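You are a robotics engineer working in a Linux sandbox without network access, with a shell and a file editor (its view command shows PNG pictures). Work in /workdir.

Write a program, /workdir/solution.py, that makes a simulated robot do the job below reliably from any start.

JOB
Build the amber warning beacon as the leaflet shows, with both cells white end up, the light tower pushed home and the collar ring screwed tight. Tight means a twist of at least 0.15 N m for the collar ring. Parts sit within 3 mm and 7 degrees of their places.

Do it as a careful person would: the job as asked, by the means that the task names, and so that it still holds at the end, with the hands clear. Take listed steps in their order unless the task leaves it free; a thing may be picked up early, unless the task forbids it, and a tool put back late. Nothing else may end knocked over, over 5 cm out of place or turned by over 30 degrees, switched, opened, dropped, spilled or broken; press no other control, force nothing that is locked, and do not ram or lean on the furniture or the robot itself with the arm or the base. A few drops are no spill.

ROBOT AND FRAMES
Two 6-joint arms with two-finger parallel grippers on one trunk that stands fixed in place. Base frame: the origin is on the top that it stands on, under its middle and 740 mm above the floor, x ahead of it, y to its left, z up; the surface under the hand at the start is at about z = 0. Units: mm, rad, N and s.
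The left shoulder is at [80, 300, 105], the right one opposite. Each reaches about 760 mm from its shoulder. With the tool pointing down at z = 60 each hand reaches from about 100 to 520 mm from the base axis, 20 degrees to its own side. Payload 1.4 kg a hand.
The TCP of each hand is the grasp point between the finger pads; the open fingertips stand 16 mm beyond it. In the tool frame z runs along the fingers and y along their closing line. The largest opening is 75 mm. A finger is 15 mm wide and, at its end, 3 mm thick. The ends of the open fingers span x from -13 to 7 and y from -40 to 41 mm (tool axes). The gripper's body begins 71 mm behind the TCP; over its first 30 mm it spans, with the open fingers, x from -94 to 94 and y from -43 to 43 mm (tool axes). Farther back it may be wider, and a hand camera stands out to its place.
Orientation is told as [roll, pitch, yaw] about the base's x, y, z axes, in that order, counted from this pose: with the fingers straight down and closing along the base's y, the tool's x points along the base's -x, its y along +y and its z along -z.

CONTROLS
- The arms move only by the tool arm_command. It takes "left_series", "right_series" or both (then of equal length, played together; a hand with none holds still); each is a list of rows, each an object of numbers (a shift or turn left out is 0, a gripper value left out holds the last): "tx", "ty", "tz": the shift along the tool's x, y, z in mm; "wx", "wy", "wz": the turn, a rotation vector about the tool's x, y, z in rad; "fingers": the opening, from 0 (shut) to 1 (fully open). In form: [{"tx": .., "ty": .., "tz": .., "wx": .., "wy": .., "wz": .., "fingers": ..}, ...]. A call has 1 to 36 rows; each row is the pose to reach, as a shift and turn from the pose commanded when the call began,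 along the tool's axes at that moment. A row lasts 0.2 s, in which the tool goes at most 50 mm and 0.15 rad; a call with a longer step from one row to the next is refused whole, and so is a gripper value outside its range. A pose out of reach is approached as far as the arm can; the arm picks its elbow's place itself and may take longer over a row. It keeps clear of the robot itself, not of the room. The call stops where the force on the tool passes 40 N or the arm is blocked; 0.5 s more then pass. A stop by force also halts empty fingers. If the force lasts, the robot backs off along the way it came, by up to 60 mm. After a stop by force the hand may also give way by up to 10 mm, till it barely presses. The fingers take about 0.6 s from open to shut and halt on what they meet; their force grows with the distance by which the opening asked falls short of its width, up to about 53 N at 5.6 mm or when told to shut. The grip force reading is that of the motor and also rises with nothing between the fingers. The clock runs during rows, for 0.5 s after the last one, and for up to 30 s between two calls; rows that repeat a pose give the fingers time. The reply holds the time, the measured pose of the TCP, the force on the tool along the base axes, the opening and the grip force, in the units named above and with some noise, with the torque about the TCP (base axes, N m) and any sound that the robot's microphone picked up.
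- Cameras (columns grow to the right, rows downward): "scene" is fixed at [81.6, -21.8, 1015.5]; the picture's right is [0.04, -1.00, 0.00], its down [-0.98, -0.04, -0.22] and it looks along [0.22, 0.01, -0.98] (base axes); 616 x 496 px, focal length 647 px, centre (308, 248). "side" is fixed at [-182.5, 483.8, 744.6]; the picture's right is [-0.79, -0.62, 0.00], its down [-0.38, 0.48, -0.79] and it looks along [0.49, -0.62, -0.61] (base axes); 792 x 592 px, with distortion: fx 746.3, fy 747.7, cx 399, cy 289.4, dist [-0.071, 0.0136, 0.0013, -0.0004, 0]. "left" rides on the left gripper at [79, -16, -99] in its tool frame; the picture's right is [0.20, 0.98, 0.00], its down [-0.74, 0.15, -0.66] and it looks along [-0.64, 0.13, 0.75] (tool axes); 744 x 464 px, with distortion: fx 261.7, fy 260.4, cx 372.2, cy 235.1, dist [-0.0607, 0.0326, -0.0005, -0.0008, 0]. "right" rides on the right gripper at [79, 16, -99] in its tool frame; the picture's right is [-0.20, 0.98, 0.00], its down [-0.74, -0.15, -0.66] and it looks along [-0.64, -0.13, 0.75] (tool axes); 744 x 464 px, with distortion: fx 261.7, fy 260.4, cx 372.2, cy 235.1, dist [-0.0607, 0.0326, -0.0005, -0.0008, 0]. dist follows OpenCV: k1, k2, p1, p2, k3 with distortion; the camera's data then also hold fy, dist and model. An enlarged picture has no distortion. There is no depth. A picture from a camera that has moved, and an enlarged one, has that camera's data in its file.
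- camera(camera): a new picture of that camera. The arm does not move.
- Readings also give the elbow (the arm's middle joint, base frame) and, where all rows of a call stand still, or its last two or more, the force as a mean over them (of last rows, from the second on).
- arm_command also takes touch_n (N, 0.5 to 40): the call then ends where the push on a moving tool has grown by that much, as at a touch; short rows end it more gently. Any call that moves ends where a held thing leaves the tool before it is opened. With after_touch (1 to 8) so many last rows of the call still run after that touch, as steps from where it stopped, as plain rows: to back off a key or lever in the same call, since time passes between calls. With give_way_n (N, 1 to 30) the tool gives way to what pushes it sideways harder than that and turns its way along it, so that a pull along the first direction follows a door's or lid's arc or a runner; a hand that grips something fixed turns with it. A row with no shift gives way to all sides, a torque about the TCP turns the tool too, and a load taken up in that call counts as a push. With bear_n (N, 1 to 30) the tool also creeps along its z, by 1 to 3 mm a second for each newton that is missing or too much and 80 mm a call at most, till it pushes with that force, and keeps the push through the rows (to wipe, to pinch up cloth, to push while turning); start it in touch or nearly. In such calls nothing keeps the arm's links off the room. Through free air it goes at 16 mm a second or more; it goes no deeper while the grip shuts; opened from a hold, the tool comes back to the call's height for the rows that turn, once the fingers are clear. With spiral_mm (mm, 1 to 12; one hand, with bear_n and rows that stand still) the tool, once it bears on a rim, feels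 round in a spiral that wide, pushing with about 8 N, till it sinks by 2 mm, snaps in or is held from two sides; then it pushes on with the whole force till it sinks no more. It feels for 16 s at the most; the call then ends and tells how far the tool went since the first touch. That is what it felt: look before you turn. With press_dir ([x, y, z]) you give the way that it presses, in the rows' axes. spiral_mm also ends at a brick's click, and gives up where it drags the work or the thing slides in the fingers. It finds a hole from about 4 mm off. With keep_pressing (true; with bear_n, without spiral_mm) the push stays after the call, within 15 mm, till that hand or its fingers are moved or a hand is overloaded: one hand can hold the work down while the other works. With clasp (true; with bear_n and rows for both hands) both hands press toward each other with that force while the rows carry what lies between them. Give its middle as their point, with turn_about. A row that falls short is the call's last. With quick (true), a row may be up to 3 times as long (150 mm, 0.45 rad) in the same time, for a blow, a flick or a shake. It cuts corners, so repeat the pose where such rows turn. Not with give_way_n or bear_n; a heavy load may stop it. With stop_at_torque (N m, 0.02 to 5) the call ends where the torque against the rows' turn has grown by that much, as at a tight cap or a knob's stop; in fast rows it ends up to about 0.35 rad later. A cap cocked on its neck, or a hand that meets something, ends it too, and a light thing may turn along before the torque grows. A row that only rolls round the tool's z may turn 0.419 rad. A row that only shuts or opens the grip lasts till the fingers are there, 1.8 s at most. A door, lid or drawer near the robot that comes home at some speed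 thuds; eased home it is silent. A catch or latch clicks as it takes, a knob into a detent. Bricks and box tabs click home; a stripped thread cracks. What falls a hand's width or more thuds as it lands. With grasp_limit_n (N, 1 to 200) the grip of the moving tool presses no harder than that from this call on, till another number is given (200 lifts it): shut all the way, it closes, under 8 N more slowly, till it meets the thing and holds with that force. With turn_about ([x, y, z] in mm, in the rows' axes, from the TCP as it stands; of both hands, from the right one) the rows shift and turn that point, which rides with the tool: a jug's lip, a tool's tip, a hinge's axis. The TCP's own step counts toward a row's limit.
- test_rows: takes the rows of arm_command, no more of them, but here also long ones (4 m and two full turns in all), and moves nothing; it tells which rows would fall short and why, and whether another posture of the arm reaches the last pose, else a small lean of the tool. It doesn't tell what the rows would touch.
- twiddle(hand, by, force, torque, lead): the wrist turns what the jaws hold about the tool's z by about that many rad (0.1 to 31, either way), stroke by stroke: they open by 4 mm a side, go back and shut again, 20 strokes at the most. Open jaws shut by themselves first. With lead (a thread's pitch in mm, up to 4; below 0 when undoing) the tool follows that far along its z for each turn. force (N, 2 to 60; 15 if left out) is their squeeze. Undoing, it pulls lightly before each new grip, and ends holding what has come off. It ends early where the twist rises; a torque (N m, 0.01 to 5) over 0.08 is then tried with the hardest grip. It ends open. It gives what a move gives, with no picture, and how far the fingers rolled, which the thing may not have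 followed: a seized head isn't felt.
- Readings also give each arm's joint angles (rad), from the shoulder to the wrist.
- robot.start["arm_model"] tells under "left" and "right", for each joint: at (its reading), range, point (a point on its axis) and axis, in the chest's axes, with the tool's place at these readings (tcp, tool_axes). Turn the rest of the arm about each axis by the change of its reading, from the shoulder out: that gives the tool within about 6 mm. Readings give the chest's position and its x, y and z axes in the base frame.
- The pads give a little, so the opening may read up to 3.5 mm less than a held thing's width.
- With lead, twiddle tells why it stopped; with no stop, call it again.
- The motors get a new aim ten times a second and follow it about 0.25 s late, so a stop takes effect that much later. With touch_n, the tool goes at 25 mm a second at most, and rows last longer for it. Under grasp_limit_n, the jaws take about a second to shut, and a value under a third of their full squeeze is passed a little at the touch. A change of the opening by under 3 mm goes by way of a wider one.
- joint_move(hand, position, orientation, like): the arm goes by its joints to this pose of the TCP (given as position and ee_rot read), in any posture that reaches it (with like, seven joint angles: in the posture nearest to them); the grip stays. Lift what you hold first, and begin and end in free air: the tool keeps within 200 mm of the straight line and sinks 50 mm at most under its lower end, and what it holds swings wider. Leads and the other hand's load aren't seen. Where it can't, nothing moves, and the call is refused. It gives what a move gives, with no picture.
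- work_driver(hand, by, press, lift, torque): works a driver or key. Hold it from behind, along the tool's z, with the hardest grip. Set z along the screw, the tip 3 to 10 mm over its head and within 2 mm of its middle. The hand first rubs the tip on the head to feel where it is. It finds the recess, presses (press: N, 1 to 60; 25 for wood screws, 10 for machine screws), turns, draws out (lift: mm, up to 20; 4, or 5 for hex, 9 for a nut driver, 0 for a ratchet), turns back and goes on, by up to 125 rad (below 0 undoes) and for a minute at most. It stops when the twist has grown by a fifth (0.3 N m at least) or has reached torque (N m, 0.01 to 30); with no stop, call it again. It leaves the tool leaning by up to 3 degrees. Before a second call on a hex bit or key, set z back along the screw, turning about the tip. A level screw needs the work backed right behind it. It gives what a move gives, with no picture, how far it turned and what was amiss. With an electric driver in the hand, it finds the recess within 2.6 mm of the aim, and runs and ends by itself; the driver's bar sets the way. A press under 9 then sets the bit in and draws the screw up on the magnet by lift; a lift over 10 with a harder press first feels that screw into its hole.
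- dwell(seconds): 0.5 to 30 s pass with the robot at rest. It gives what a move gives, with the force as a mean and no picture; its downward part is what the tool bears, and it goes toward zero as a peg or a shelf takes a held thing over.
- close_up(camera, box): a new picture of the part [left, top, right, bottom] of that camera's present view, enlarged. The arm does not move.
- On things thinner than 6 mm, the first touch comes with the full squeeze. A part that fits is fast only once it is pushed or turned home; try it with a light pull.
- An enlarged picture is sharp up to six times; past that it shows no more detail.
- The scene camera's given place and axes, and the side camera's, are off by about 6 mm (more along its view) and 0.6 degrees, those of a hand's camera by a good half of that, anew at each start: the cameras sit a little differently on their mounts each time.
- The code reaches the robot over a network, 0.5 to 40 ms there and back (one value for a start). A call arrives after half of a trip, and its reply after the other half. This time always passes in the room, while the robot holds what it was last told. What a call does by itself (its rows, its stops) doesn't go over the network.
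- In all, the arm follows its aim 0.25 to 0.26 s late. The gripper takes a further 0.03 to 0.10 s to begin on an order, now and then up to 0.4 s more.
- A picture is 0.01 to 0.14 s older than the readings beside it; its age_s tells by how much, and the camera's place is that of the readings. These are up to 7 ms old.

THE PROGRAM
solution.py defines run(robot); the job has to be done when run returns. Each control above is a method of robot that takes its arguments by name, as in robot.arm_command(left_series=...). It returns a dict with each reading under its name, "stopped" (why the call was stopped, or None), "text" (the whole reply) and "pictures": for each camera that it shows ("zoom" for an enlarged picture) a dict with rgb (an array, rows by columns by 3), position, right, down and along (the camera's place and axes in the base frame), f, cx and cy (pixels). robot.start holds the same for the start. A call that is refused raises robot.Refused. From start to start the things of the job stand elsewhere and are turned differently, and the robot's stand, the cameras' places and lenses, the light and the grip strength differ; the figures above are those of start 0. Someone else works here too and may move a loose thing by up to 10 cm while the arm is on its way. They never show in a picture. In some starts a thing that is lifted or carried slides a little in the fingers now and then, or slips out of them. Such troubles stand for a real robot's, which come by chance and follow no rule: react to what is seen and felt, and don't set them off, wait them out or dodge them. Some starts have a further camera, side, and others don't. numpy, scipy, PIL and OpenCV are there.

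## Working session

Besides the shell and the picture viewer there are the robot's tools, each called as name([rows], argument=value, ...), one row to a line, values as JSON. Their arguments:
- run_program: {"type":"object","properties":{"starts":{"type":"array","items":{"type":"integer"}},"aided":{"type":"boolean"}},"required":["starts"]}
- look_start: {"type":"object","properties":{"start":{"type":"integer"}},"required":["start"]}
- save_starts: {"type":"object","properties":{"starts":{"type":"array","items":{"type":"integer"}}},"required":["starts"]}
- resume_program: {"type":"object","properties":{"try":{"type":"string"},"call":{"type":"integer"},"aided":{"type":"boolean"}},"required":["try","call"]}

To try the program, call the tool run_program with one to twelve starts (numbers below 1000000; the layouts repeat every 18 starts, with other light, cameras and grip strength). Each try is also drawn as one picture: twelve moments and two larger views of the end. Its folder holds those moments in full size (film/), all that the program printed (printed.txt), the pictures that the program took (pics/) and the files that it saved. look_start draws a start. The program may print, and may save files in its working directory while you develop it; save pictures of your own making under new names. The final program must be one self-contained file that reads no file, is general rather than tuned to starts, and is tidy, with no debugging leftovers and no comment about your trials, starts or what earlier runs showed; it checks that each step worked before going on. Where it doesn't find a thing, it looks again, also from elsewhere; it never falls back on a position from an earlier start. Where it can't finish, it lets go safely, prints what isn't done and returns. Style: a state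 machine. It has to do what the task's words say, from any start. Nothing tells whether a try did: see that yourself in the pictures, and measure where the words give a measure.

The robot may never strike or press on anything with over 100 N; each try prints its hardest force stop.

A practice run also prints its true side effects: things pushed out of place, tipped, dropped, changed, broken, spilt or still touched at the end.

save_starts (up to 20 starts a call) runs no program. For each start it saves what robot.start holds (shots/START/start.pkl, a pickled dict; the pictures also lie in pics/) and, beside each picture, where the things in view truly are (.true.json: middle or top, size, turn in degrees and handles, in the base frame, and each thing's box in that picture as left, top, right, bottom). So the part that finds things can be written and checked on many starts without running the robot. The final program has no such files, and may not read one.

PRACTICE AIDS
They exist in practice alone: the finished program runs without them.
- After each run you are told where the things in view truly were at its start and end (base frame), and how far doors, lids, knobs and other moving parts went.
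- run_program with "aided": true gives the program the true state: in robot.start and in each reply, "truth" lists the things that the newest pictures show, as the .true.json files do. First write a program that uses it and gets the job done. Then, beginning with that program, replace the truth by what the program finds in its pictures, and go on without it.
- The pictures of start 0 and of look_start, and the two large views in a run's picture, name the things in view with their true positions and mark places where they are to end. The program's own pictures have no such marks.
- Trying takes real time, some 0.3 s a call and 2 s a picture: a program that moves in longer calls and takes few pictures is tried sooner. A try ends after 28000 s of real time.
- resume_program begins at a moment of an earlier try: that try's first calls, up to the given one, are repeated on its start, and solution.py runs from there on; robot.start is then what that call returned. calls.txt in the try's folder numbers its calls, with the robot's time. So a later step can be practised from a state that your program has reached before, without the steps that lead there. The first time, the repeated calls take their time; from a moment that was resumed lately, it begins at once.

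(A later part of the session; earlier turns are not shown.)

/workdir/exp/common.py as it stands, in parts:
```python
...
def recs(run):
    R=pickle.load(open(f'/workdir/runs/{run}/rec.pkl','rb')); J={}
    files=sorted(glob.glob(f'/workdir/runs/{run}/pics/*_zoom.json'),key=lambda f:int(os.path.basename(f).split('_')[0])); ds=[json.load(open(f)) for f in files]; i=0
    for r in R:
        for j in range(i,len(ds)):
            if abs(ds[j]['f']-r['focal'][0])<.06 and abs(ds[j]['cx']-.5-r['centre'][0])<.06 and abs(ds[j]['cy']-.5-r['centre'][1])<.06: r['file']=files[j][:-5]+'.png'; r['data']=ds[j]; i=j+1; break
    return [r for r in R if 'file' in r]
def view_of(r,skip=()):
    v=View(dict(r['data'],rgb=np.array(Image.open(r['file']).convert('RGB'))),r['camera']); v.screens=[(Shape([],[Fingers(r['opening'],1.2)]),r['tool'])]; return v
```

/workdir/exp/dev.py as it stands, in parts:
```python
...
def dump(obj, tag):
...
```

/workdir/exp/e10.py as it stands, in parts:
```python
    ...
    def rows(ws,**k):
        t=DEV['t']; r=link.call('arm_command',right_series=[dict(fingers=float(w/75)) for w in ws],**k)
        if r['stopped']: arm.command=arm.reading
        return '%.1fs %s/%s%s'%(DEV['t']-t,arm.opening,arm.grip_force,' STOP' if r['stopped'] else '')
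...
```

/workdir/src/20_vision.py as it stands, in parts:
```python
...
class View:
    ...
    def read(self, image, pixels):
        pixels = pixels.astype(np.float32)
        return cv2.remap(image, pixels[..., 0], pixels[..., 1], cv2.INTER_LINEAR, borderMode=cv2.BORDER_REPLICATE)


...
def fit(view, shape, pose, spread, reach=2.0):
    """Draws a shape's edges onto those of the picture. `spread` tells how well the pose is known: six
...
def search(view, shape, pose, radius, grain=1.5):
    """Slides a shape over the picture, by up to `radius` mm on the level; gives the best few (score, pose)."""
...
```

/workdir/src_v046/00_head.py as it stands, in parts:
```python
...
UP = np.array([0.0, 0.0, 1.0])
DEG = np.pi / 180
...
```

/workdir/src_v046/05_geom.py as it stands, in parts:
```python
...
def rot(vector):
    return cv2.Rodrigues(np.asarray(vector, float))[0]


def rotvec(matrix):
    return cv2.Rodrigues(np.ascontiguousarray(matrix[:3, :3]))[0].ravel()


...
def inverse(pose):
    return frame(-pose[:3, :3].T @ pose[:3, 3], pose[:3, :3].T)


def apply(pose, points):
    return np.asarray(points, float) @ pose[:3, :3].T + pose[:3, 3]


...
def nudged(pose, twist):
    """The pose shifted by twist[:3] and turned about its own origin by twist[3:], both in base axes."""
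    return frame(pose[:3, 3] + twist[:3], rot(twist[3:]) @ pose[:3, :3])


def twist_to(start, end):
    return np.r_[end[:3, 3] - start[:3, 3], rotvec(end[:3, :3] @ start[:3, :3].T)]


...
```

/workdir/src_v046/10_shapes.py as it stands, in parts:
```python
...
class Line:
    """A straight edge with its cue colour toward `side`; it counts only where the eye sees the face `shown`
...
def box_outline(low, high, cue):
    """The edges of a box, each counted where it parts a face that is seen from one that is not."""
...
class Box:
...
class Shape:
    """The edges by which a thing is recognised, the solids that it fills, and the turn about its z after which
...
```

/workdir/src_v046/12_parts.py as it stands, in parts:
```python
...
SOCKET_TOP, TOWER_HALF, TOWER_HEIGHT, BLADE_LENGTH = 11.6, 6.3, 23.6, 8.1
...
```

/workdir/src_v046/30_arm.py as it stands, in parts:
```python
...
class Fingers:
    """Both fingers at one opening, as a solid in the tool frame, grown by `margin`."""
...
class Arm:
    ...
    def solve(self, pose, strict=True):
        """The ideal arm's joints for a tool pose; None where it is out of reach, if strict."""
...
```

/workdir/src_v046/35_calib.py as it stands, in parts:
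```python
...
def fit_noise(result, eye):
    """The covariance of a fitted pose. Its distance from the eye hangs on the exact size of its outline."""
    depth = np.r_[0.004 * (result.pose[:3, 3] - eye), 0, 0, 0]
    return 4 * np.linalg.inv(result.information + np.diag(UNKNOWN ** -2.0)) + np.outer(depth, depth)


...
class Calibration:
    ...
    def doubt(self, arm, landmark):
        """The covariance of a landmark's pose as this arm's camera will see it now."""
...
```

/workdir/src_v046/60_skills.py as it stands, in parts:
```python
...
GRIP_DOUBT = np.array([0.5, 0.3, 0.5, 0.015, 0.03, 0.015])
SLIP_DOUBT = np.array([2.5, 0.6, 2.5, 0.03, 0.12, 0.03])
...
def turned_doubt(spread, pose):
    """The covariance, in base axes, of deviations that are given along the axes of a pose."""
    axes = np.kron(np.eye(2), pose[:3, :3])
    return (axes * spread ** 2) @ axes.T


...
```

View /workdir/pics/m1.png

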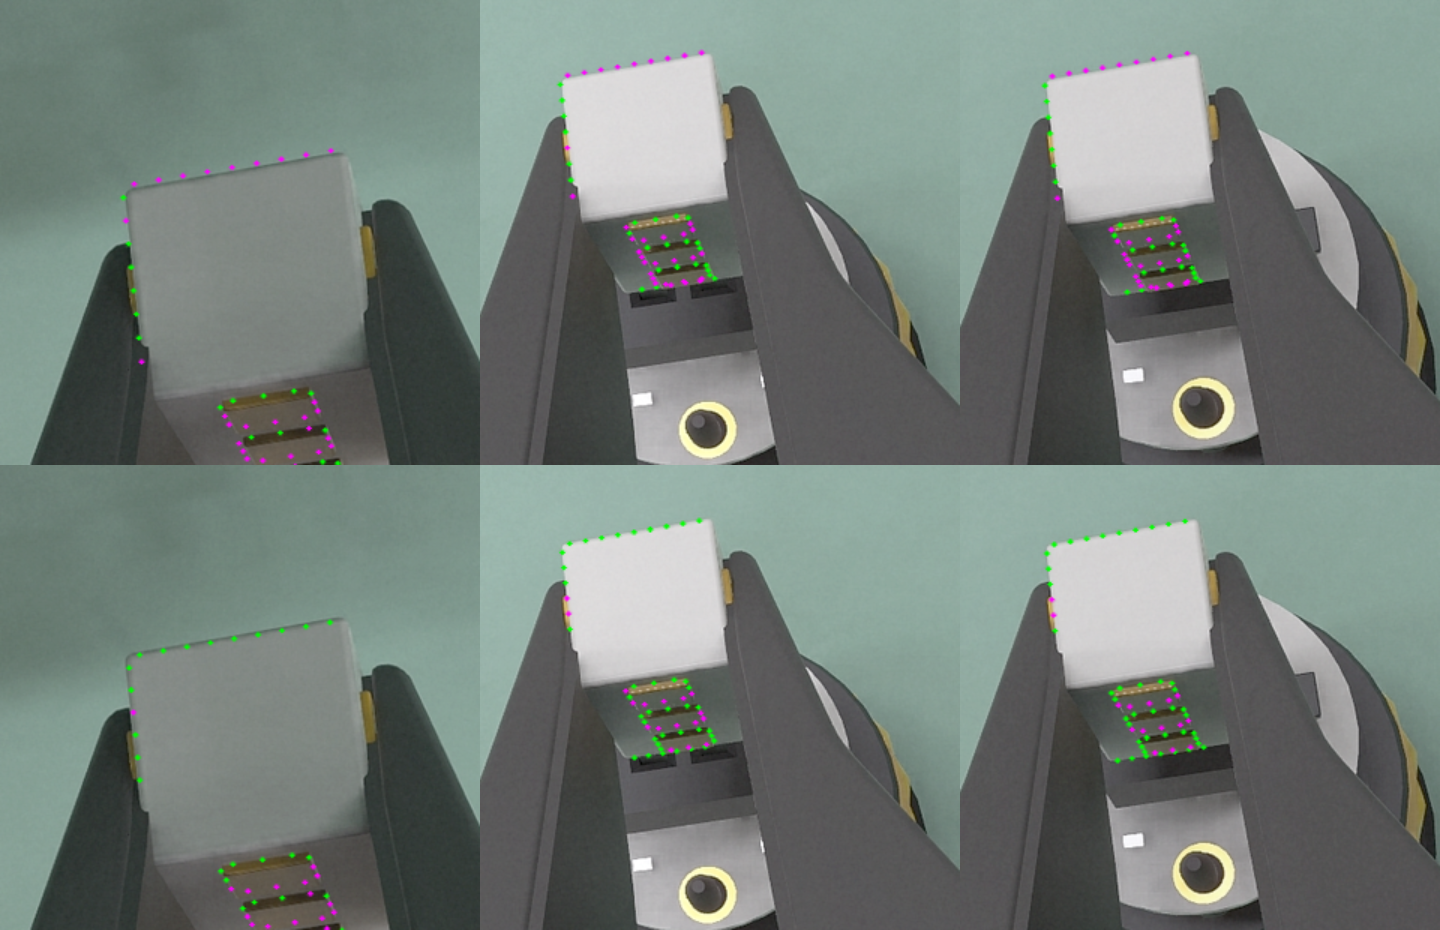

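```bash
cd /workdir && cat > exp/a32.py <<'EOF'
exec(open('/workdir/exp/common.py').read())
import multiprocessing as mp
class Line2(Line):
    def __init__(s,*a,relief=0.0,**k): super().__init__(*a,**k); s.relief=relief
    def sample(s,eye):
        p,t,d,k=super().sample(eye)
        if s.relief and (eye-s.start)@s.side>0: p=p+s.relief*s.shown
        return p,t,d,k
def tower2(relief,crease,half=2.57):
    body=(-TOWER_HALF,-TOWER_HALF,0),(TOWER_HALF,TOWER_HALF,TOWER_HEIGHT); edges=box_outline(*body,'white')
    for quarter,z in itertools.product(range(4),(4.4,11.8,19.2)):
        turn=rot(UP*quarter*np.pi/2)
        c=np.array([(TOWER_HALF+(0 if relief else .35),half*a,z+half*b) for a,b in((-1,-1),(1,-1),(1,1),(-1,1))])@turn.T
        edges+=[Line2(a,b,'yellow',c.mean(0)-(a+b)/2,shown=turn[:,0],relief=relief) for a,b in zip(c,np.roll(c,-1,0))]
    for x in(-3.35,3.35):
        edges+=[Line((x+k*1.52,0,0),(x+k*1.52,0,2-BLADE_LENGTH),'yellow',(-k,0,0)) for k in(-1,1)]
        edges+=[Line((x-.4,0,-BLADE_LENGTH),(x+.4,0,-BLADE_LENGTH),'yellow',UP)]
    return Shape(edges,[Box(*body)],np.pi)
def find2(view,shape,pose,doubt,key):
    radius=3*np.sqrt(max(doubt[0,0],doubt[1,1]))
    found=search(view,shape,pose,radius,np.clip(radius/10,.8,2.5))
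    guesses=[g for _,g in sorted(found,key=first,reverse=True)[:1+int(min(radius/4,4))]]+[pose]
    guesses=[fit(view,shape,g,doubt,np.clip(radius/5,1.5,3)).pose for g in guesses]
    return max((fit(view,shape,g,doubt,1.0) for g in guesses),key=key)
V={'A':(tower2(0,0),0,lambda r:r.quality),'B':(tower2(0,0),0,lambda r:r.quality*r.count),'C':(tower2(.6,0),0,lambda r:r.quality*r.count),
   'D':(tower2(.6,0),3.,lambda r:r.quality*r.count),'E':(tower2(.6,0),4.,lambda r:r.quality*r.count)}
def one(run):
    R=recs(run); out=[]; nominal=None; rows=[]
    for r in R+[dict(held=None)]:
        if r['held']!='tower':
            if len(rows)>2: out.append((run,rows))
            nominal=None; rows=[]; continue
        f=next((f for f in r['fits'] if f['kind']=='tower'),None)
        if f is None: continue
        if nominal is None: nominal=inverse(r['tool'])@f['expected']
        v=view_of(r); P=r['tool']@nominal; row={}
        for k,(S,extra,key) in V.items():
            v.screens=[(Shape([],[Fingers(r['opening']+extra,1.2)]),r['tool'])]
            g=find2(v,S,P,turned_doubt(SLIP_DOUBT,r['tool']),key); e=inverse(P)@g.pose; tip=apply(e,-UP*6)+UP*6
            y=inverse(nominal)[:3,1]; x=np.cross(y,UP)
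            row[k]=[tip@x,tip@y,tip[2],rotvec(e)@y/DEG,g.quality,g.count]
        rows.append(row)
    return out
runs=[os.path.basename(p) for b in('042','043','046') for p in sorted(glob.glob(f'runs/{b}_*'))]
with mp.Pool(2) as p: O=[o for x in p.map(one,runs) for o in x]
pickle.dump(O,open('exp/a32.pkl','wb'))
for k in V:
    M=np.array([np.median([r[k] for r in rows],0) for _,rows in O]); D=np.vstack([np.array([r[k] for r in rows])-m for (_,rows),m in zip(O,M)])
    print(k,'mean',M.mean(0),'sd',M.std(0)[:4],'within rms',np.sqrt((D**2).mean(0))[:4],'max',np.abs(D).max(0)[:4])
EOF
OMP_NUM_THREADS=1 python exp/a32.py
```

```text
A mean [-0.05  0.13 -1.35 -1.12  0.71 40.08] sd [0.36 0.15 0.74 0.35] within rms [0.28 0.12 0.61 0.31] max [1.55 0.55 2.2  2.06]
B mean [-0.05  0.13 -1.35 -1.12  0.71 40.08] sd [0.36 0.15 0.74 0.35] within rms [0.28 0.12 0.61 0.31] max [1.55 0.55 2.2  2.06]
C mean [ 0.54  0.13  0.63 -0.07  0.67 38.16] sd [0.38 0.2  0.98 0.4 ] within rms [0.24 0.17 0.58 0.25] max [1.25 1.15 2.35 2.46]
D mean [ 0.52  0.07  0.57 -0.08  0.56 43.71] sd [0.37 0.15 1.   0.43] within rms [0.27 0.17 0.63 0.36] max [1.41 0.65 2.28 2.9 ]
E mean [ 0.51  0.07  0.57 -0.07  0.56 43.98] sd [0.38 0.15 1.01 0.43] within rms [0.28 0.17 0.66 0.36] max [1.41 0.65 2.83 2.92]
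```

```bash
cd /workdir && python - <<'EOF'
s=open('exp/a32.py').read()
head=s[:s.index("V={'A'")]
body='''V={'A':(tower2(0,0),lambda r:r.quality),'B':(tower2(0,0),lambda r:r.quality*r.count),'C':(tower2(.6,0),lambda r:r.quality*r.count)}
def one(run):
    R=recs(run); out=[]; nominal=None; rows=[]
    for r in R+[dict(held=None)]:
        if r['held']!='tower':
            if len(rows)>2: out.append((run,rows))
            nominal=None; rows=[]; continue
        f=next((f for f in r['fits'] if f['kind']=='tower'),None)
        if f is None: continue
        tool=r['tool']
        if nominal is None: nominal=inverse(tool)@f['expected']; G={k:[nominal,nominal] for k in V}
        v=view_of(r); P=tool@nominal; row={}
        for k,(S,key) in V.items():
            g=find2(v,S,tool@G[k][1],turned_doubt(SLIP_DOUBT,tool),key)
            prior,noise=turned_doubt(GRIP_DOUBT,tool),fit_noise(g,v.eye); ch=twist_to(tool@G[k][0],g.pose); w=np.linalg.solve(prior+noise,ch)
            if ch@w>20: G[k]=[inverse(tool)@g.pose]*2
            else: G[k][1]=inverse(tool)@nudged(tool@G[k][0],prior@w)
            e=inverse(nominal)@G[k][1]; tip=apply(e,-UP*6)+UP*6; y=inverse(nominal)[:3,1]; x=np.cross(y,UP)
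            row[k]=[tip@x,tip@y,tip[2],rotvec(e)@y/DEG,g.quality,g.count,ch@w]
        rows.append(row)
    return out
runs=[os.path.basename(p) for b in('042','043','046') for p in sorted(glob.glob(f'runs/{b}_*'))]
with mp.Pool(2) as p: O=[o for x in p.map(one,runs) for o in x]
for run,rows in O:
    print(run[-3:],len(rows),*['%s %s chi %2.0f |'%(k,np.array(rows[-1][k][:4]).round(1),max(r[k][6] for r in rows)) for k in V])
'''
open('exp/a33.py','w').write(head+body)
EOF
OMP_NUM_THREADS=1 python exp/a33.py
```

```text
152 6 A [ 0.3  0.  -0.2 -0.4] chi  4 | B [ 0.3  0.  -0.2 -0.4] chi  4 | C [ 0.2  0.  -0.1  0.1] chi  3 |
153 5 A [-0.1  0.1 -0.  -0.6] chi  4 | B [-0.1  0.1 -0.  -0.6] chi  4 | C [-0.   0.   0.1 -0.3] chi  0 |
155 7 A [-0.   0.2 -0.2 -0.5] chi  5 | B [-0.   0.2 -0.2 -0.5] chi  5 | C [ 0.   0.1 -0.1 -0.2] chi  2 |
158 11 A [ 0.6  0.1 -0.3  0.2] chi 10 | B [ 0.6  0.1 -0.3  0.2] chi 10 | C [ 0.7  0.1 -0.2  0.4] chi  6 |
160 7 A [ 0.3  0.  -0.2 -0.2] chi  9 | B [ 0.3  0.  -0.2 -0.2] chi  9 | C [ 0.3  0.  -0.1  0.1] chi  4 |
163 4 A [-0.1  0.   0.  -1. ] chi  4 | B [-0.1  0.   0.  -1. ] chi  4 | C [-0.  -0.   0.1 -0.7] chi  1 |
154 3 A [-0.  -0.  -0.  -0.2] chi  3 | B [-0.  -0.  -0.  -0.2] chi  3 | C [ 0.1 -0.   0.  -0. ] chi  1 |
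156 4 A [ 0.3  0.1 -0.4  0.2] chi  3 | B [ 0.3  0.1 -0.4  0.2] chi  3 | C [ 0.3  0.1 -0.4  0.7] chi  3 |
157 6 A [ 0.4  0.  -0.2  0.2] chi  3 | B [ 0.4  0.  -0.2  0.2] chi  3 | C [ 0.5 -0.  -0.1  0.2] chi  2 |
159 3 A [ 0.3 -0.  -0.2 -0.2] chi  4 | B [ 0.3 -0.  -0.2 -0.2] chi  4 | C [ 0.3 -0.  -0.1  0.3] chi  1 |
161 11 A [ 0.2  0.  -0.  -0.3] chi  1 | B [ 0.2  0.  -0.  -0.3] chi  1 | C [ 0.3 -0.  -0.  -0.4] chi  1 |
162 7 A [ 0.1  0.  -0.1 -0.4] chi  3 | B [ 0.1  0.  -0.1 -0.4] chi  3 | C [ 0.3 -0.   0.  -0.3] chi  1 |
164 4 A [ 0.1  0.2 -0.3  0.1] chi  6 | B [ 0.1  0.2 -0.3  0.1] chi  6 | C [ 0.   0.3 -0.3  0.5] chi  5 |
165 6 A [ 0.6 -0.  -0.1 -0.6] chi  3 | B [ 0.6 -0.  -0.1 -0.6] chi  3 | C [ 0.6 -0.  -0.1 -0.4] chi  3 |
166 6 A [ 0.2  0.1 -0.2 -0.1] chi  2 | B [ 0.2  0.1 -0.2 -0.1] chi  2 | C [ 0.2  0.  -0.2  0.4] chi  1 |
167 4 A [ 0.3  0.1 -0.1 -1.2] chi  3 | B [ 0.3  0.1 -0.1 -1.2] chi  3 | C [ 0.3 -0.   0.  -0.8] chi  1 |
168 5 A [-0.   0.  -0.1 -0. ] chi  1 | B [-0.   0.  -0.1 -0. ] chi  1 | C [-0.  -0.   0.   0.4] chi  1 |
169 4 A [ 0.3  0.1 -0.3 -0. ] chi  2 | B [ 0.3  0.1 -0.3 -0. ] chi  2 | C [ 0.3  0.  -0.3  0.4] chi  1 |
170 4 A [ 0.2  0.1 -0.1 -0.5] chi  5 | B [ 0.2  0.1 -0.1 -0.5] chi  5 | C [ 0.2  0.  -0.  -0.2] chi  2 |
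171 12 A [ 0.   0.  -0.  -1.1] chi  5 | B [ 0.   0.  -0.  -1.1] chi  5 | C [ 0.1  0.   0.1 -0.8] chi  1 |
172 6 A [ 0.2  0.  -0.1 -0.2] chi  5 | B [ 0.2  0.  -0.1 -0.2] chi  5 | C [ 0.2  0.  -0.   0. ] chi  1 |
173 5 A [ 0.  -0.   0.  -0.7] chi  2 | B [ 0.  -0.   0.  -0.7] chi  2 | C [ 0.1 -0.1  0.1 -0.5] chi  1 |
174 6 A [ 0.6 -0.  -0.2  0. ] chi  4 | B [ 0.6 -0.  -0.2  0. ] chi  4 | C [ 0.7 -0.  -0.1  0.2] chi  3 |
175 6 A [ 0.2 -0.  -0.1 -0.2] chi  2 | B [ 0.2 -0.  -0.1 -0.2] chi  2 | C [ 0.3 -0.1  0.  -0.1] chi  1 |
176 4 A [ 0.3 -0.  -0.1 -0.5] chi  2 | B [ 0.3 -0.  -0.1 -0.5] chi  2 | C [ 0.3 -0.  -0.  -0.1] chi  1 |
177 4 A [ 0.3  0.1 -0.2 -0.4] chi  4 | B [ 0.3  0.1 -0.2 -0.4] chi  4 | C [ 0.3  0.1 -0.2  0. ] chi  1 |
178 10 A [ 0.1  0.1 -0.2 -0.1] chi  6 | B [ 0.1  0.1 -0.2 -0.1] chi  6 | C [ 0.2  0.  -0.1  0.1] chi  1 |
178 10 A [-0.5  0.  -0.6 -1.4] chi  6 | B [-0.5  0.  -0.6 -1.4] chi  6 | C [-0.5  0.  -0.6 -1.8] chi  5 |
179 5 A [ 0.2 -0.  -0.  -0.4] chi  2 | B [ 0.2 -0.  -0.  -0.4] chi  2 | C [ 0.2 -0.   0.  -0.4] chi  1 |
180 5 A [ 0.1 -0.   0.  -0.6] chi  2 | B [ 0.1 -0.   0.  -0.6] chi  2 | C [ 0.1 -0.   0.1 -0.3] chi  1 |
181 4 A [ 0.4  0.  -0.2 -0.4] chi  6 | B [ 0.4  0.  -0.2 -0.4] chi  6 | C [ 0.4  0.  -0.2 -0. ] chi  2 |
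```

```bash
cd /workdir && awk -F'[][ ]' '$2>=255 && $2<=290' runs/046_start178/log.txt | cut -c1-210 | grep -v "   arm" | head -60
```

```text
[255 368s] look tower q 0.89 n 70 moved [ 2.58  1.03 -0.01] [ 0.  -0.1  0.3] sd [2.  1.6 1.6] -> [ 371.7 -283.4    6.7] yaw -95.6 tilt 90.1
[258 370s] look tower q 0.80 n 63 moved [ 1.05 -0.24 -0.74] [ 0.  -0.3  0.1] sd [1.7 1.5 1.5] -> [ 370.4 -284.1    6. ] yaw -95.7 tilt 90.2
[261 372s] look tower q 0.70 n 55 moved [-0.76  0.3  -0.04] [-0.   0.1 -0.1] sd [1.6 1.5 1.5] -> [ 368.6 -283.7    6.7] yaw -95.8 tilt 89.8
[265 376s] look tower q 0.61 n 34 moved [ 4.13 -0.3  -0.88] [ 0.1 -1.5  1.2] sd [2.5 0.6 2.5] -> [ 371.8 -284.9   28. ] yaw -94.8 tilt 91.0
[265 376s] look tower q 0.61 n 34 moved [ 0.07  0.01 -0.01] [ 0.1 -0.   0.1] sd [4. 4. 4.] -> [ 371.9 -284.9   27.9] yaw -94.8 tilt 91.0
[265 376s] STATE 265 fit
[265 376s] == FIT tower
[265 376s] INSERT right tower 3
[266 385s] ALIGN right tower 22 1.5
[267 385s] look base q 0.85 n 40 moved [-0.66  2.5   0.71] [-0.  -0.  -0.4] sd [2.  2.5 1.8] -> [ 253.9 -105.1    0.7] yaw 77.1 tilt 0.1
[267 385s] look board q 0.86 n 31 moved [ 0.57 -2.22 -1.16] [-0.2 -0.1  0.8] sd [1. 1. 2.] -> [ 254.4 -107.3   65.6] yaw 77.9 tilt 0.3
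[267 385s] look tower q 0.79 n 19 moved [ 5.55 -1.83 -0.93] [ -0.4 -11.9   0.8] sd [2.4 0.8 2.5] -> [ 258.8 -110.   100. ] yaw 78.3 tilt 11.5
[267 385s]   off tower away -0.58 side -2.63 h 23.84 [ 0.2 -0.6 -0.3]
[269 386s] look base q 0.84 n 43 moved [ 0.43 -0.32  0.14] [ 0.1 -0.1 -0.3] sd [1.6 1.7 1.8] -> [ 255.  -107.6    0.1] yaw 76.9 tilt 0.1
[269 386s] look board q 0.98 n 40 moved [-0.01 -0.16 -1.21] [ 0.1 -0.1  0.7] sd [1. 1. 2.] -> [ 254.8 -107.8   64.9] yaw 77.6 tilt 0.2
[269 386s] look tower q 0.79 n 19 moved [ 4.98  0.08 -0.89] [ -0.2 -11.5   0.8] sd [2.4 0.8 2.5] -> [ 259.4 -108.3   98.6] yaw 78.6 tilt 11.8
[269 386s]   off tower away -0.51 side -0.37 h 22.88 [-0.1 -0.3  0.3]
[270 388s] ALIGN right tower 12.5 0.45
[271 388s] look base q 0.73 n 46 moved [ 0.52 -0.79 -0.06] [ 0.1 -0.1 -0.4] sd [1.5 1.5 1.7] -> [ 255.1 -108.1   -0. ] yaw 76.8 tilt 0.1
[271 388s] look board q 0.95 n 42 moved [-0.05 -0.03 -1.  ] [ 0.6 -0.1  0.8] sd [1. 1. 2.] -> [ 254.9 -108.2   65. ] yaw 77.6 tilt 0.7
[271 388s] look tower q 0.79 n 19 moved [ 4.99  0.2  -0.89] [ -0.2 -11.5   0.8] sd [2.4 0.8 2.5] -> [ 260.7 -107.2   88.1] yaw 78.5 tilt 11.6
[271 388s]   off tower away 0.78 side 1.23 h 12.39 [-0.3 -0.1  0.2]
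[273 390s] look base q 0.79 n 45 moved [-0.04 -0.07  0.1 ] [ 0.  -0.  -0.3] sd [1.5 1.5 1.7] -> [ 254.5 -107.4    0.1] yaw 76.9 tilt 0.1
[273 390s] look board q 0.95 n 42 moved [ 0.12 -0.32 -1.16] [ 0.3 -0.   0.7] sd [1. 1. 2.] -> [ 254.6 -107.7   64.9] yaw 77.6 tilt 0.3
[273 390s] look tower q 0.79 n 19 moved [ 5.14 -0.07 -0.78] [ -0.2 -11.6   0.9] sd [2.4 0.8 2.5] -> [ 260.4 -106.9   88.3] yaw 78.5 tilt 11.7
[273 390s]   off tower away 0.70 side 1.01 h 12.56 [-0.1 -0.1  0.1]
[275 392s] look base q 0.79 n 45 moved [ 0.08 -0.01  0.08] [ 0.  -0.  -0.3] sd [1.5 1.5 1.6] -> [ 254.7 -107.4    0.1] yaw 76.8 tilt 0.1
[275 392s] look board q 0.96 n 43 moved [ 0.09 -0.32 -1.13] [0.2 0.  0.8] sd [1. 1. 2.] -> [ 254.7 -107.7   65. ] yaw 77.6 tilt 0.3
[275 392s] look tower q 0.79 n 19 moved [ 5.09 -0.08 -0.73] [ -0.2 -11.6   0.8] sd [2.4 0.8 2.5] -> [ 260.4 -106.8   88.4] yaw 78.5 tilt 11.7
[275 392s]   off tower away 0.68 side 0.97 h 12.53 [-0.1 -0.1  0.1]
[277 394s] look base q 0.89 n 50 moved [-0.54  0.38  0.03] [ 0.1  0.  -0.1] sd [1.5 1.5 1.6] -> [ 254. -107.    0.] yaw 77.0 tilt 0.1
[277 394s] look board q 0.87 n 41 moved [ 0.13 -0.35 -0.95] [ 0.3 -0.   0.9] sd [1. 1. 2.] -> [ 254.1 -107.4   65.1] yaw 77.8 tilt 0.4
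[277 394s] look tower q 0.79 n 19 moved [ 5.19 -0.13 -0.89] [ -0.2 -11.5   0.7] sd [2.4 0.8 2.5] -> [ 259.5 -108.4   87.5] yaw 78.6 tilt 11.4
[277 394s]   off tower away 0.20 side -0.85 h 11.70 [-0.   0.1  0. ]
[279 396s] look base q 0.90 n 46 moved [-0.62  0.36 -0.04] [ 0.1 -0.1 -0.1] sd [1.4 1.5 1.6] -> [ 253.9 -107.    -0. ] yaw 76.9 tilt 0.1
[279 396s] look board q 0.82 n 42 moved [ 0.15 -0.32 -0.9 ] [ 0.4 -0.2  1.1] sd [1. 1. 2.] -> [ 254.  -107.4   65.1] yaw 78.0 tilt 0.5
[279 396s] look tower q 0.79 n 19 moved [ 5.2  -0.14 -0.84] [ -0.2 -11.5   0.7] sd [2.4 0.8 2.5] -> [ 258.9 -109.6   87.7] yaw 78.5 tilt 11.5
[279 396s]   off tower away -0.11 side -2.00 h 11.89 [-0.2  0.  -0.3]
[281 398s] look base q 0.86 n 49 moved [-0.59  0.36 -0.11] [ 0.  -0.  -0.2] sd [1.4 1.4 1.6] -> [ 253.9 -107.    -0.1] yaw 76.9 tilt 0.1
[281 398s] look board q 0.84 n 42 moved [ 0.15 -0.34 -0.99] [ 0.2 -0.2  1. ] sd [1. 1. 2.] -> [ 254.  -107.4   64.9] yaw 77.8 tilt 0.4
[281 398s] look tower q 0.79 n 19 moved [ 5.21 -0.13 -0.8 ] [ -0.3 -11.6   0.9] sd [2.4 0.8 2.5] -> [ 258.6 -108.7   88. ] yaw 78.6 tilt 11.6
[281 398s]   off tower away -0.49 side -1.23 h 12.33 [ 0.  -0.  -0.1]
[283 400s] look base q 0.84 n 48 moved [-0.48  0.6  -0.12] [ 0.   0.  -0.2] sd [1.4 1.4 1.6] -> [ 254.  -106.7   -0.1] yaw 76.9 tilt 0.0
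[283 400s] look board q 0.89 n 39 moved [ 0.1  -0.38 -0.99] [ 0.4 -0.2  0.8] sd [1. 1. 2.] -> [ 254.1 -107.1   64.9] yaw 77.7 tilt 0.4
[283 400s] look tower q 0.79 n 19 moved [ 5.15 -0.13 -0.87] [ -0.2 -11.5   0.7] sd [2.4 0.8 2.5] -> [ 258.9 -107.4   88. ] yaw 78.5 tilt 11.4
[283 400s]   off tower away -0.30 side -0.05 h 12.38 [0.3 0.1 0.1]
[284 403s] PLUG right tower
[284 403s] PRESS_HOME right 
```

```bash
cd /workdir && awk -F'[][ ]' '$2>=284 && $2<=345' runs/046_start178/log.txt | cut -c1-150 | awk 'NR<=14 || !/   arm/ || NR%4==0' | head -48
```

```text
[284 403s]    arm r 5  F [-1.2, -0.9, 2.6] T [-0.03, 0.01, 0.01] w 12.1 28.0  
[284 403s] PLUG right tower
[284 403s] PRESS_HOME right 
[285 404s]    arm r 3  F [0.0, -0.1, 2.8] T [-0.01, 0.02, -0.01] w 12.1 27.8  
[286 405s]    arm r 3  F [-0.3, -0.2, 5.2] T [-0.02, -0.09, 0.0] w 12.1 26.9  
[287 406s]    arm r 3  F [0.2, 0.6, 8.7] T [-0.02, -0.03, 0.0] w 12.1 27.3  
[288 407s]    arm r 3  F [-0.4, 0.7, 10.5] T [-0.02, -0.08, 0.02] w 12.1 27.6  
[289 408s]    arm r 3  F [-0.9, 0.3, 11.6] T [-0.07, -0.13, 0.01] w 12.1 27.5  
[290 410s]    arm r 3  F [-0.1, 0.7, 15.0] T [-0.09, -0.09, -0.03] w 12.1 27.4  
[291 411s]    arm r 3  F [-0.6, 0.5, 16.7] T [-0.06, -0.13, -0.03] w 12.1 27.6  
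[292 412s]    arm r 3  F [-1.1, 0.0, 21.2] T [-0.06, -0.12, -0.01] w 12.1 27.6  
[293 413s]    arm r 5  F [0.9, -0.9, -0.8] T [-0.03, -0.03, 0.02] w 12.1 27.6  
[293 413s] press_home => False cpu 0.1
[294 415s]    arm r 3  F [-0.3, -0.9, -0.5] T [0.0, -0.04, 0.0] w 12.1 27.4  
[294 415s] PRESS_HOME right 
[295 416s]    arm r 3  F [-0.5, 0.5, 2.2] T [-0.01, -0.04, -0.02] w 12.1 27.7  
[299 420s]    arm r 3  F [1.0, 0.6, 14.4] T [-0.06, -0.09, -0.03] w 12.1 27.5  
[303 425s]    arm r 5  F [0.4, -1.4, 0.1] T [0.0, -0.01, 0.03] w 12.1 28.1  
[303 425s] press_home => False cpu 0.1
[304 426s] PRESS_HOME right 
[305 428s]    arm r 3  F [0.0, -0.2, 2.2] T [-0.05, -0.04, -0.02] w 12.1 27.6  
[309 432s]    arm r 3  F [-2.2, 0.1, 13.0] T [-0.13, -0.04, -0.05] w 12.1 27.1  
[313 437s]    arm r 5  F [-1.2, -0.6, -0.8] T [0.01, -0.02, -0.01] w 12.1 27.4  
[313 437s] press_home => False cpu 0.1
[314 438s] PRESS_HOME right 
[315 439s]    arm r 3  F [-0.2, -0.3, 3.1] T [-0.04, -0.03, 0.0] w 12.1 27.5  
[319 444s]    arm r 3  F [-1.5, -0.2, 12.8] T [-0.08, -0.04, -0.01] w 12.1 27.3  
[323 449s]    arm r 5  F [-0.2, -0.7, -0.4] T [-0.02, 0.0, -0.02] w 12.1 27.0  
[323 449s] press_home => False cpu 0.1
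[324 450s] PRESS_HOME right 
[325 451s]    arm r 3  F [-1.2, -0.5, 4.7] T [-0.04, 0.0, 0.01] w 12.1 27.8  
[329 456s]    arm r 3  F [-0.6, 0.5, 13.5] T [-0.09, -0.03, -0.05] w 12.1 27.7  
[333 461s]    arm r 5  F [-1.9, 0.8, -0.3] T [-0.03, 0.01, 0.0] w 12.1 28.0  
[333 461s] press_home => False cpu 0.1
[336 465s]    arm r 5  F [-1.1, 1.2, -0.5] T [0.03, 0.0, -0.01] w 17.1 0.1  
[336 465s] STATE 336 settle
[336 465s] == SETTLE tower
[336 465s] PRESS_ON right tower
[337 470s]    arm r 23  F [1.1, 0.3, 1.4] T [-0.02, 0.01, -0.02] w 2.2 0.0  
[338 470s] look base q 0.81 n 196 moved [ 1.76 -0.49  0.09] [ 0.2 -0.  -1.5] sd [2.2 2.2 1.5] -> [ 256.3 -107.8    0.1] yaw 75.5 tilt 0.2
[338 470s] look tower q 0.12 n 15 moved [ 0.1   0.23 -0.28] [-1.6 -1.   0.1] sd [1. 1. 2.] -> [ 256.3 -107.8   77.4] yaw 75.7 tilt 1.8
[338 470s] look tower q 0.79 n 95 moved [1.13 7.47 0.08] [-4.6  3.   2.2] sd [4. 4. 4.] -> [ 257.5 -100.4   77.5] yaw 77.9 tilt 6.3
[339 474s]    arm r 4  F [-0.6, -0.7, -0.8] T [-0.01, 0.02, 0.02] w 2.2 0.0  
[340 474s] look base q 0.82 n 199 moved [-0.01  0.31 -0.04] [-0.  -0.1 -0.8] sd [1.6 1.6 1.4] -> [ 255.6 -107.5   -0. ] yaw 75.5 tilt 0.1
[340 474s] look tower q 0.13 n 17 moved [ 0.06 -0.25 -0.43] [-2.1 -1.8  0.3] sd [1. 1. 2.] -> [ 255.6 -107.8   77.1] yaw 75.8 tilt 2.8
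[340 474s] look tower q 0.79 n 95 moved [1.5  7.79 0.22] [-4.1  3.9  2. ] sd [4. 4. 4.] -> [ 257.1 -100.    77.4] yaw 77.9 tilt 6.4
[341 476s]    arm r 3  F [0.2, 0.1, 0.7] T [-0.03, 0.0, 0.02] w 2.2 0.1  
[341 476s] PRESS_HOME right 
```

```bash
cd /workdir && awk -F'[][ ]' '$2>=266 && $2<=284' runs/046_start178/log.txt | grep "   arm" | cut -c1-100; for d in runs/042_* runs/043_* runs/046_*; do echo -n "${d: -3}:"; awk '/PLUG/{p=1; printf " [%s Fz %s]", off, fz} /off tower/{off=$6" "$8" "$10} /   arm/{match($0,/F \[[^]]*\]/); split(substr($0,RSTART,RLENGTH),a,/[ \]]/); fz=a[4]} p&&/press_home =>/{printf " %s", substr($5,1,1)} /== /{p=0}' $d/log.txt; echo; done | paste - - 
```

```text
[266 385s]    arm r 34  F [-1.0, 0.6, 0.0] T [-0.01, 0.02, 0.0] w 12.1 27.6  
[268 386s]    arm r 1  F [-0.1, -0.7, 1.0] T [-0.01, 0.01, -0.06] w 12.1 27.2  
[270 388s]    arm r 3  F [0.0, -0.4, 1.2] T [0.03, -0.03, 0.01] w 12.1 27.7  
[272 390s]    arm r 1  F [-0.2, -0.3, -0.3] T [0.01, -0.02, 0.03] w 12.1 27.6  
[274 392s]    arm r 1  F [-0.3, 0.5, 0.1] T [-0.01, -0.02, 0.04] w 12.1 27.3  
[276 394s]    arm r 1  F [0.4, 0.7, -0.2] T [-0.06, -0.01, 0.01] w 12.1 27.4  
[278 396s]    arm r 1  F [0.0, -0.3, -0.8] T [0.0, -0.04, -0.01] w 12.1 27.0  
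[280 398s]    arm r 1  F [0.3, 0.0, -1.3] T [-0.02, 0.03, 0.01] w 12.1 27.1  
[282 400s]    arm r 1  F [0.3, -1.0, -0.2] T [0.0, -0.02, 0.04] w 12.1 27.3  
[284 403s]    arm r 5  F [-1.2, -0.9, 2.6] T [-0.03, 0.01, 0.01] w 12.1 28.0  
152: [0.35 0.28 12.51 Fz 2.8] T	153: [-0.05 0.15 12.77 Fz 1.7] T
155: [0.58 0.05 12.01 Fz 2.7] T	158: [0.09 -0.17 12.53 Fz 2.8] T
160: [0.04 0.22 12.55 Fz 3.3] T	163: [-0.09 0.06 13.29 Fz 2.2] T
154: [-0.13 0.01 13.04 Fz 2.7] T	156: [0.24 -0.42 12.71 Fz 2.5] T
157: [-0.31 0.11 11.72 Fz 1.2] T	159: [0.25 -0.03 11.76 Fz 2.7] T
161: [0.42 -0.33 13.01 Fz 2.0] T	162: [-0.32 -0.12 11.05 Fz 2.0] T
164: [-0.12 -0.26 13.44 Fz -0.3] F F F F F	165: [-0.13 -0.12 12.14 Fz 1.6] T
166: [-0.07 -0.05 11.20 Fz 2.0] T	167: [0.19 -0.22 11.87 Fz 3.6] T
168: [-0.05 0.27 11.25 Fz 2.2] T	169: [0.16 0.09 12.59 Fz 3.9] T
170: [-0.32 -0.27 13.47 Fz 2.9] T	171: [-0.44 -0.37 13.45 Fz 2.5] T
172: [-0.07 0.60 12.49 Fz 3.1] T	173: [0.21 0.37 12.52 Fz 1.8] T
174: [0.29 0.22 11.12 Fz 2.5] T	175: [0.46 -0.10 12.84 Fz 2.3] T
176: [-0.04 -0.17 12.28 Fz 2.1] T	177: [-0.05 0.28 13.64 Fz 3.5] T
178: [-0.30 -0.05 12.38 Fz 2.6] F F F F F [-0.11 -0.39 11.88 Fz 3.0] T	179: [-0.28 0.19 12.37 Fz 1.7] T
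180: [-0.10 -0.27 13.67 Fz 3.1] T	181: [-0.02 0.24 13.98 Fz 2.8] T
```

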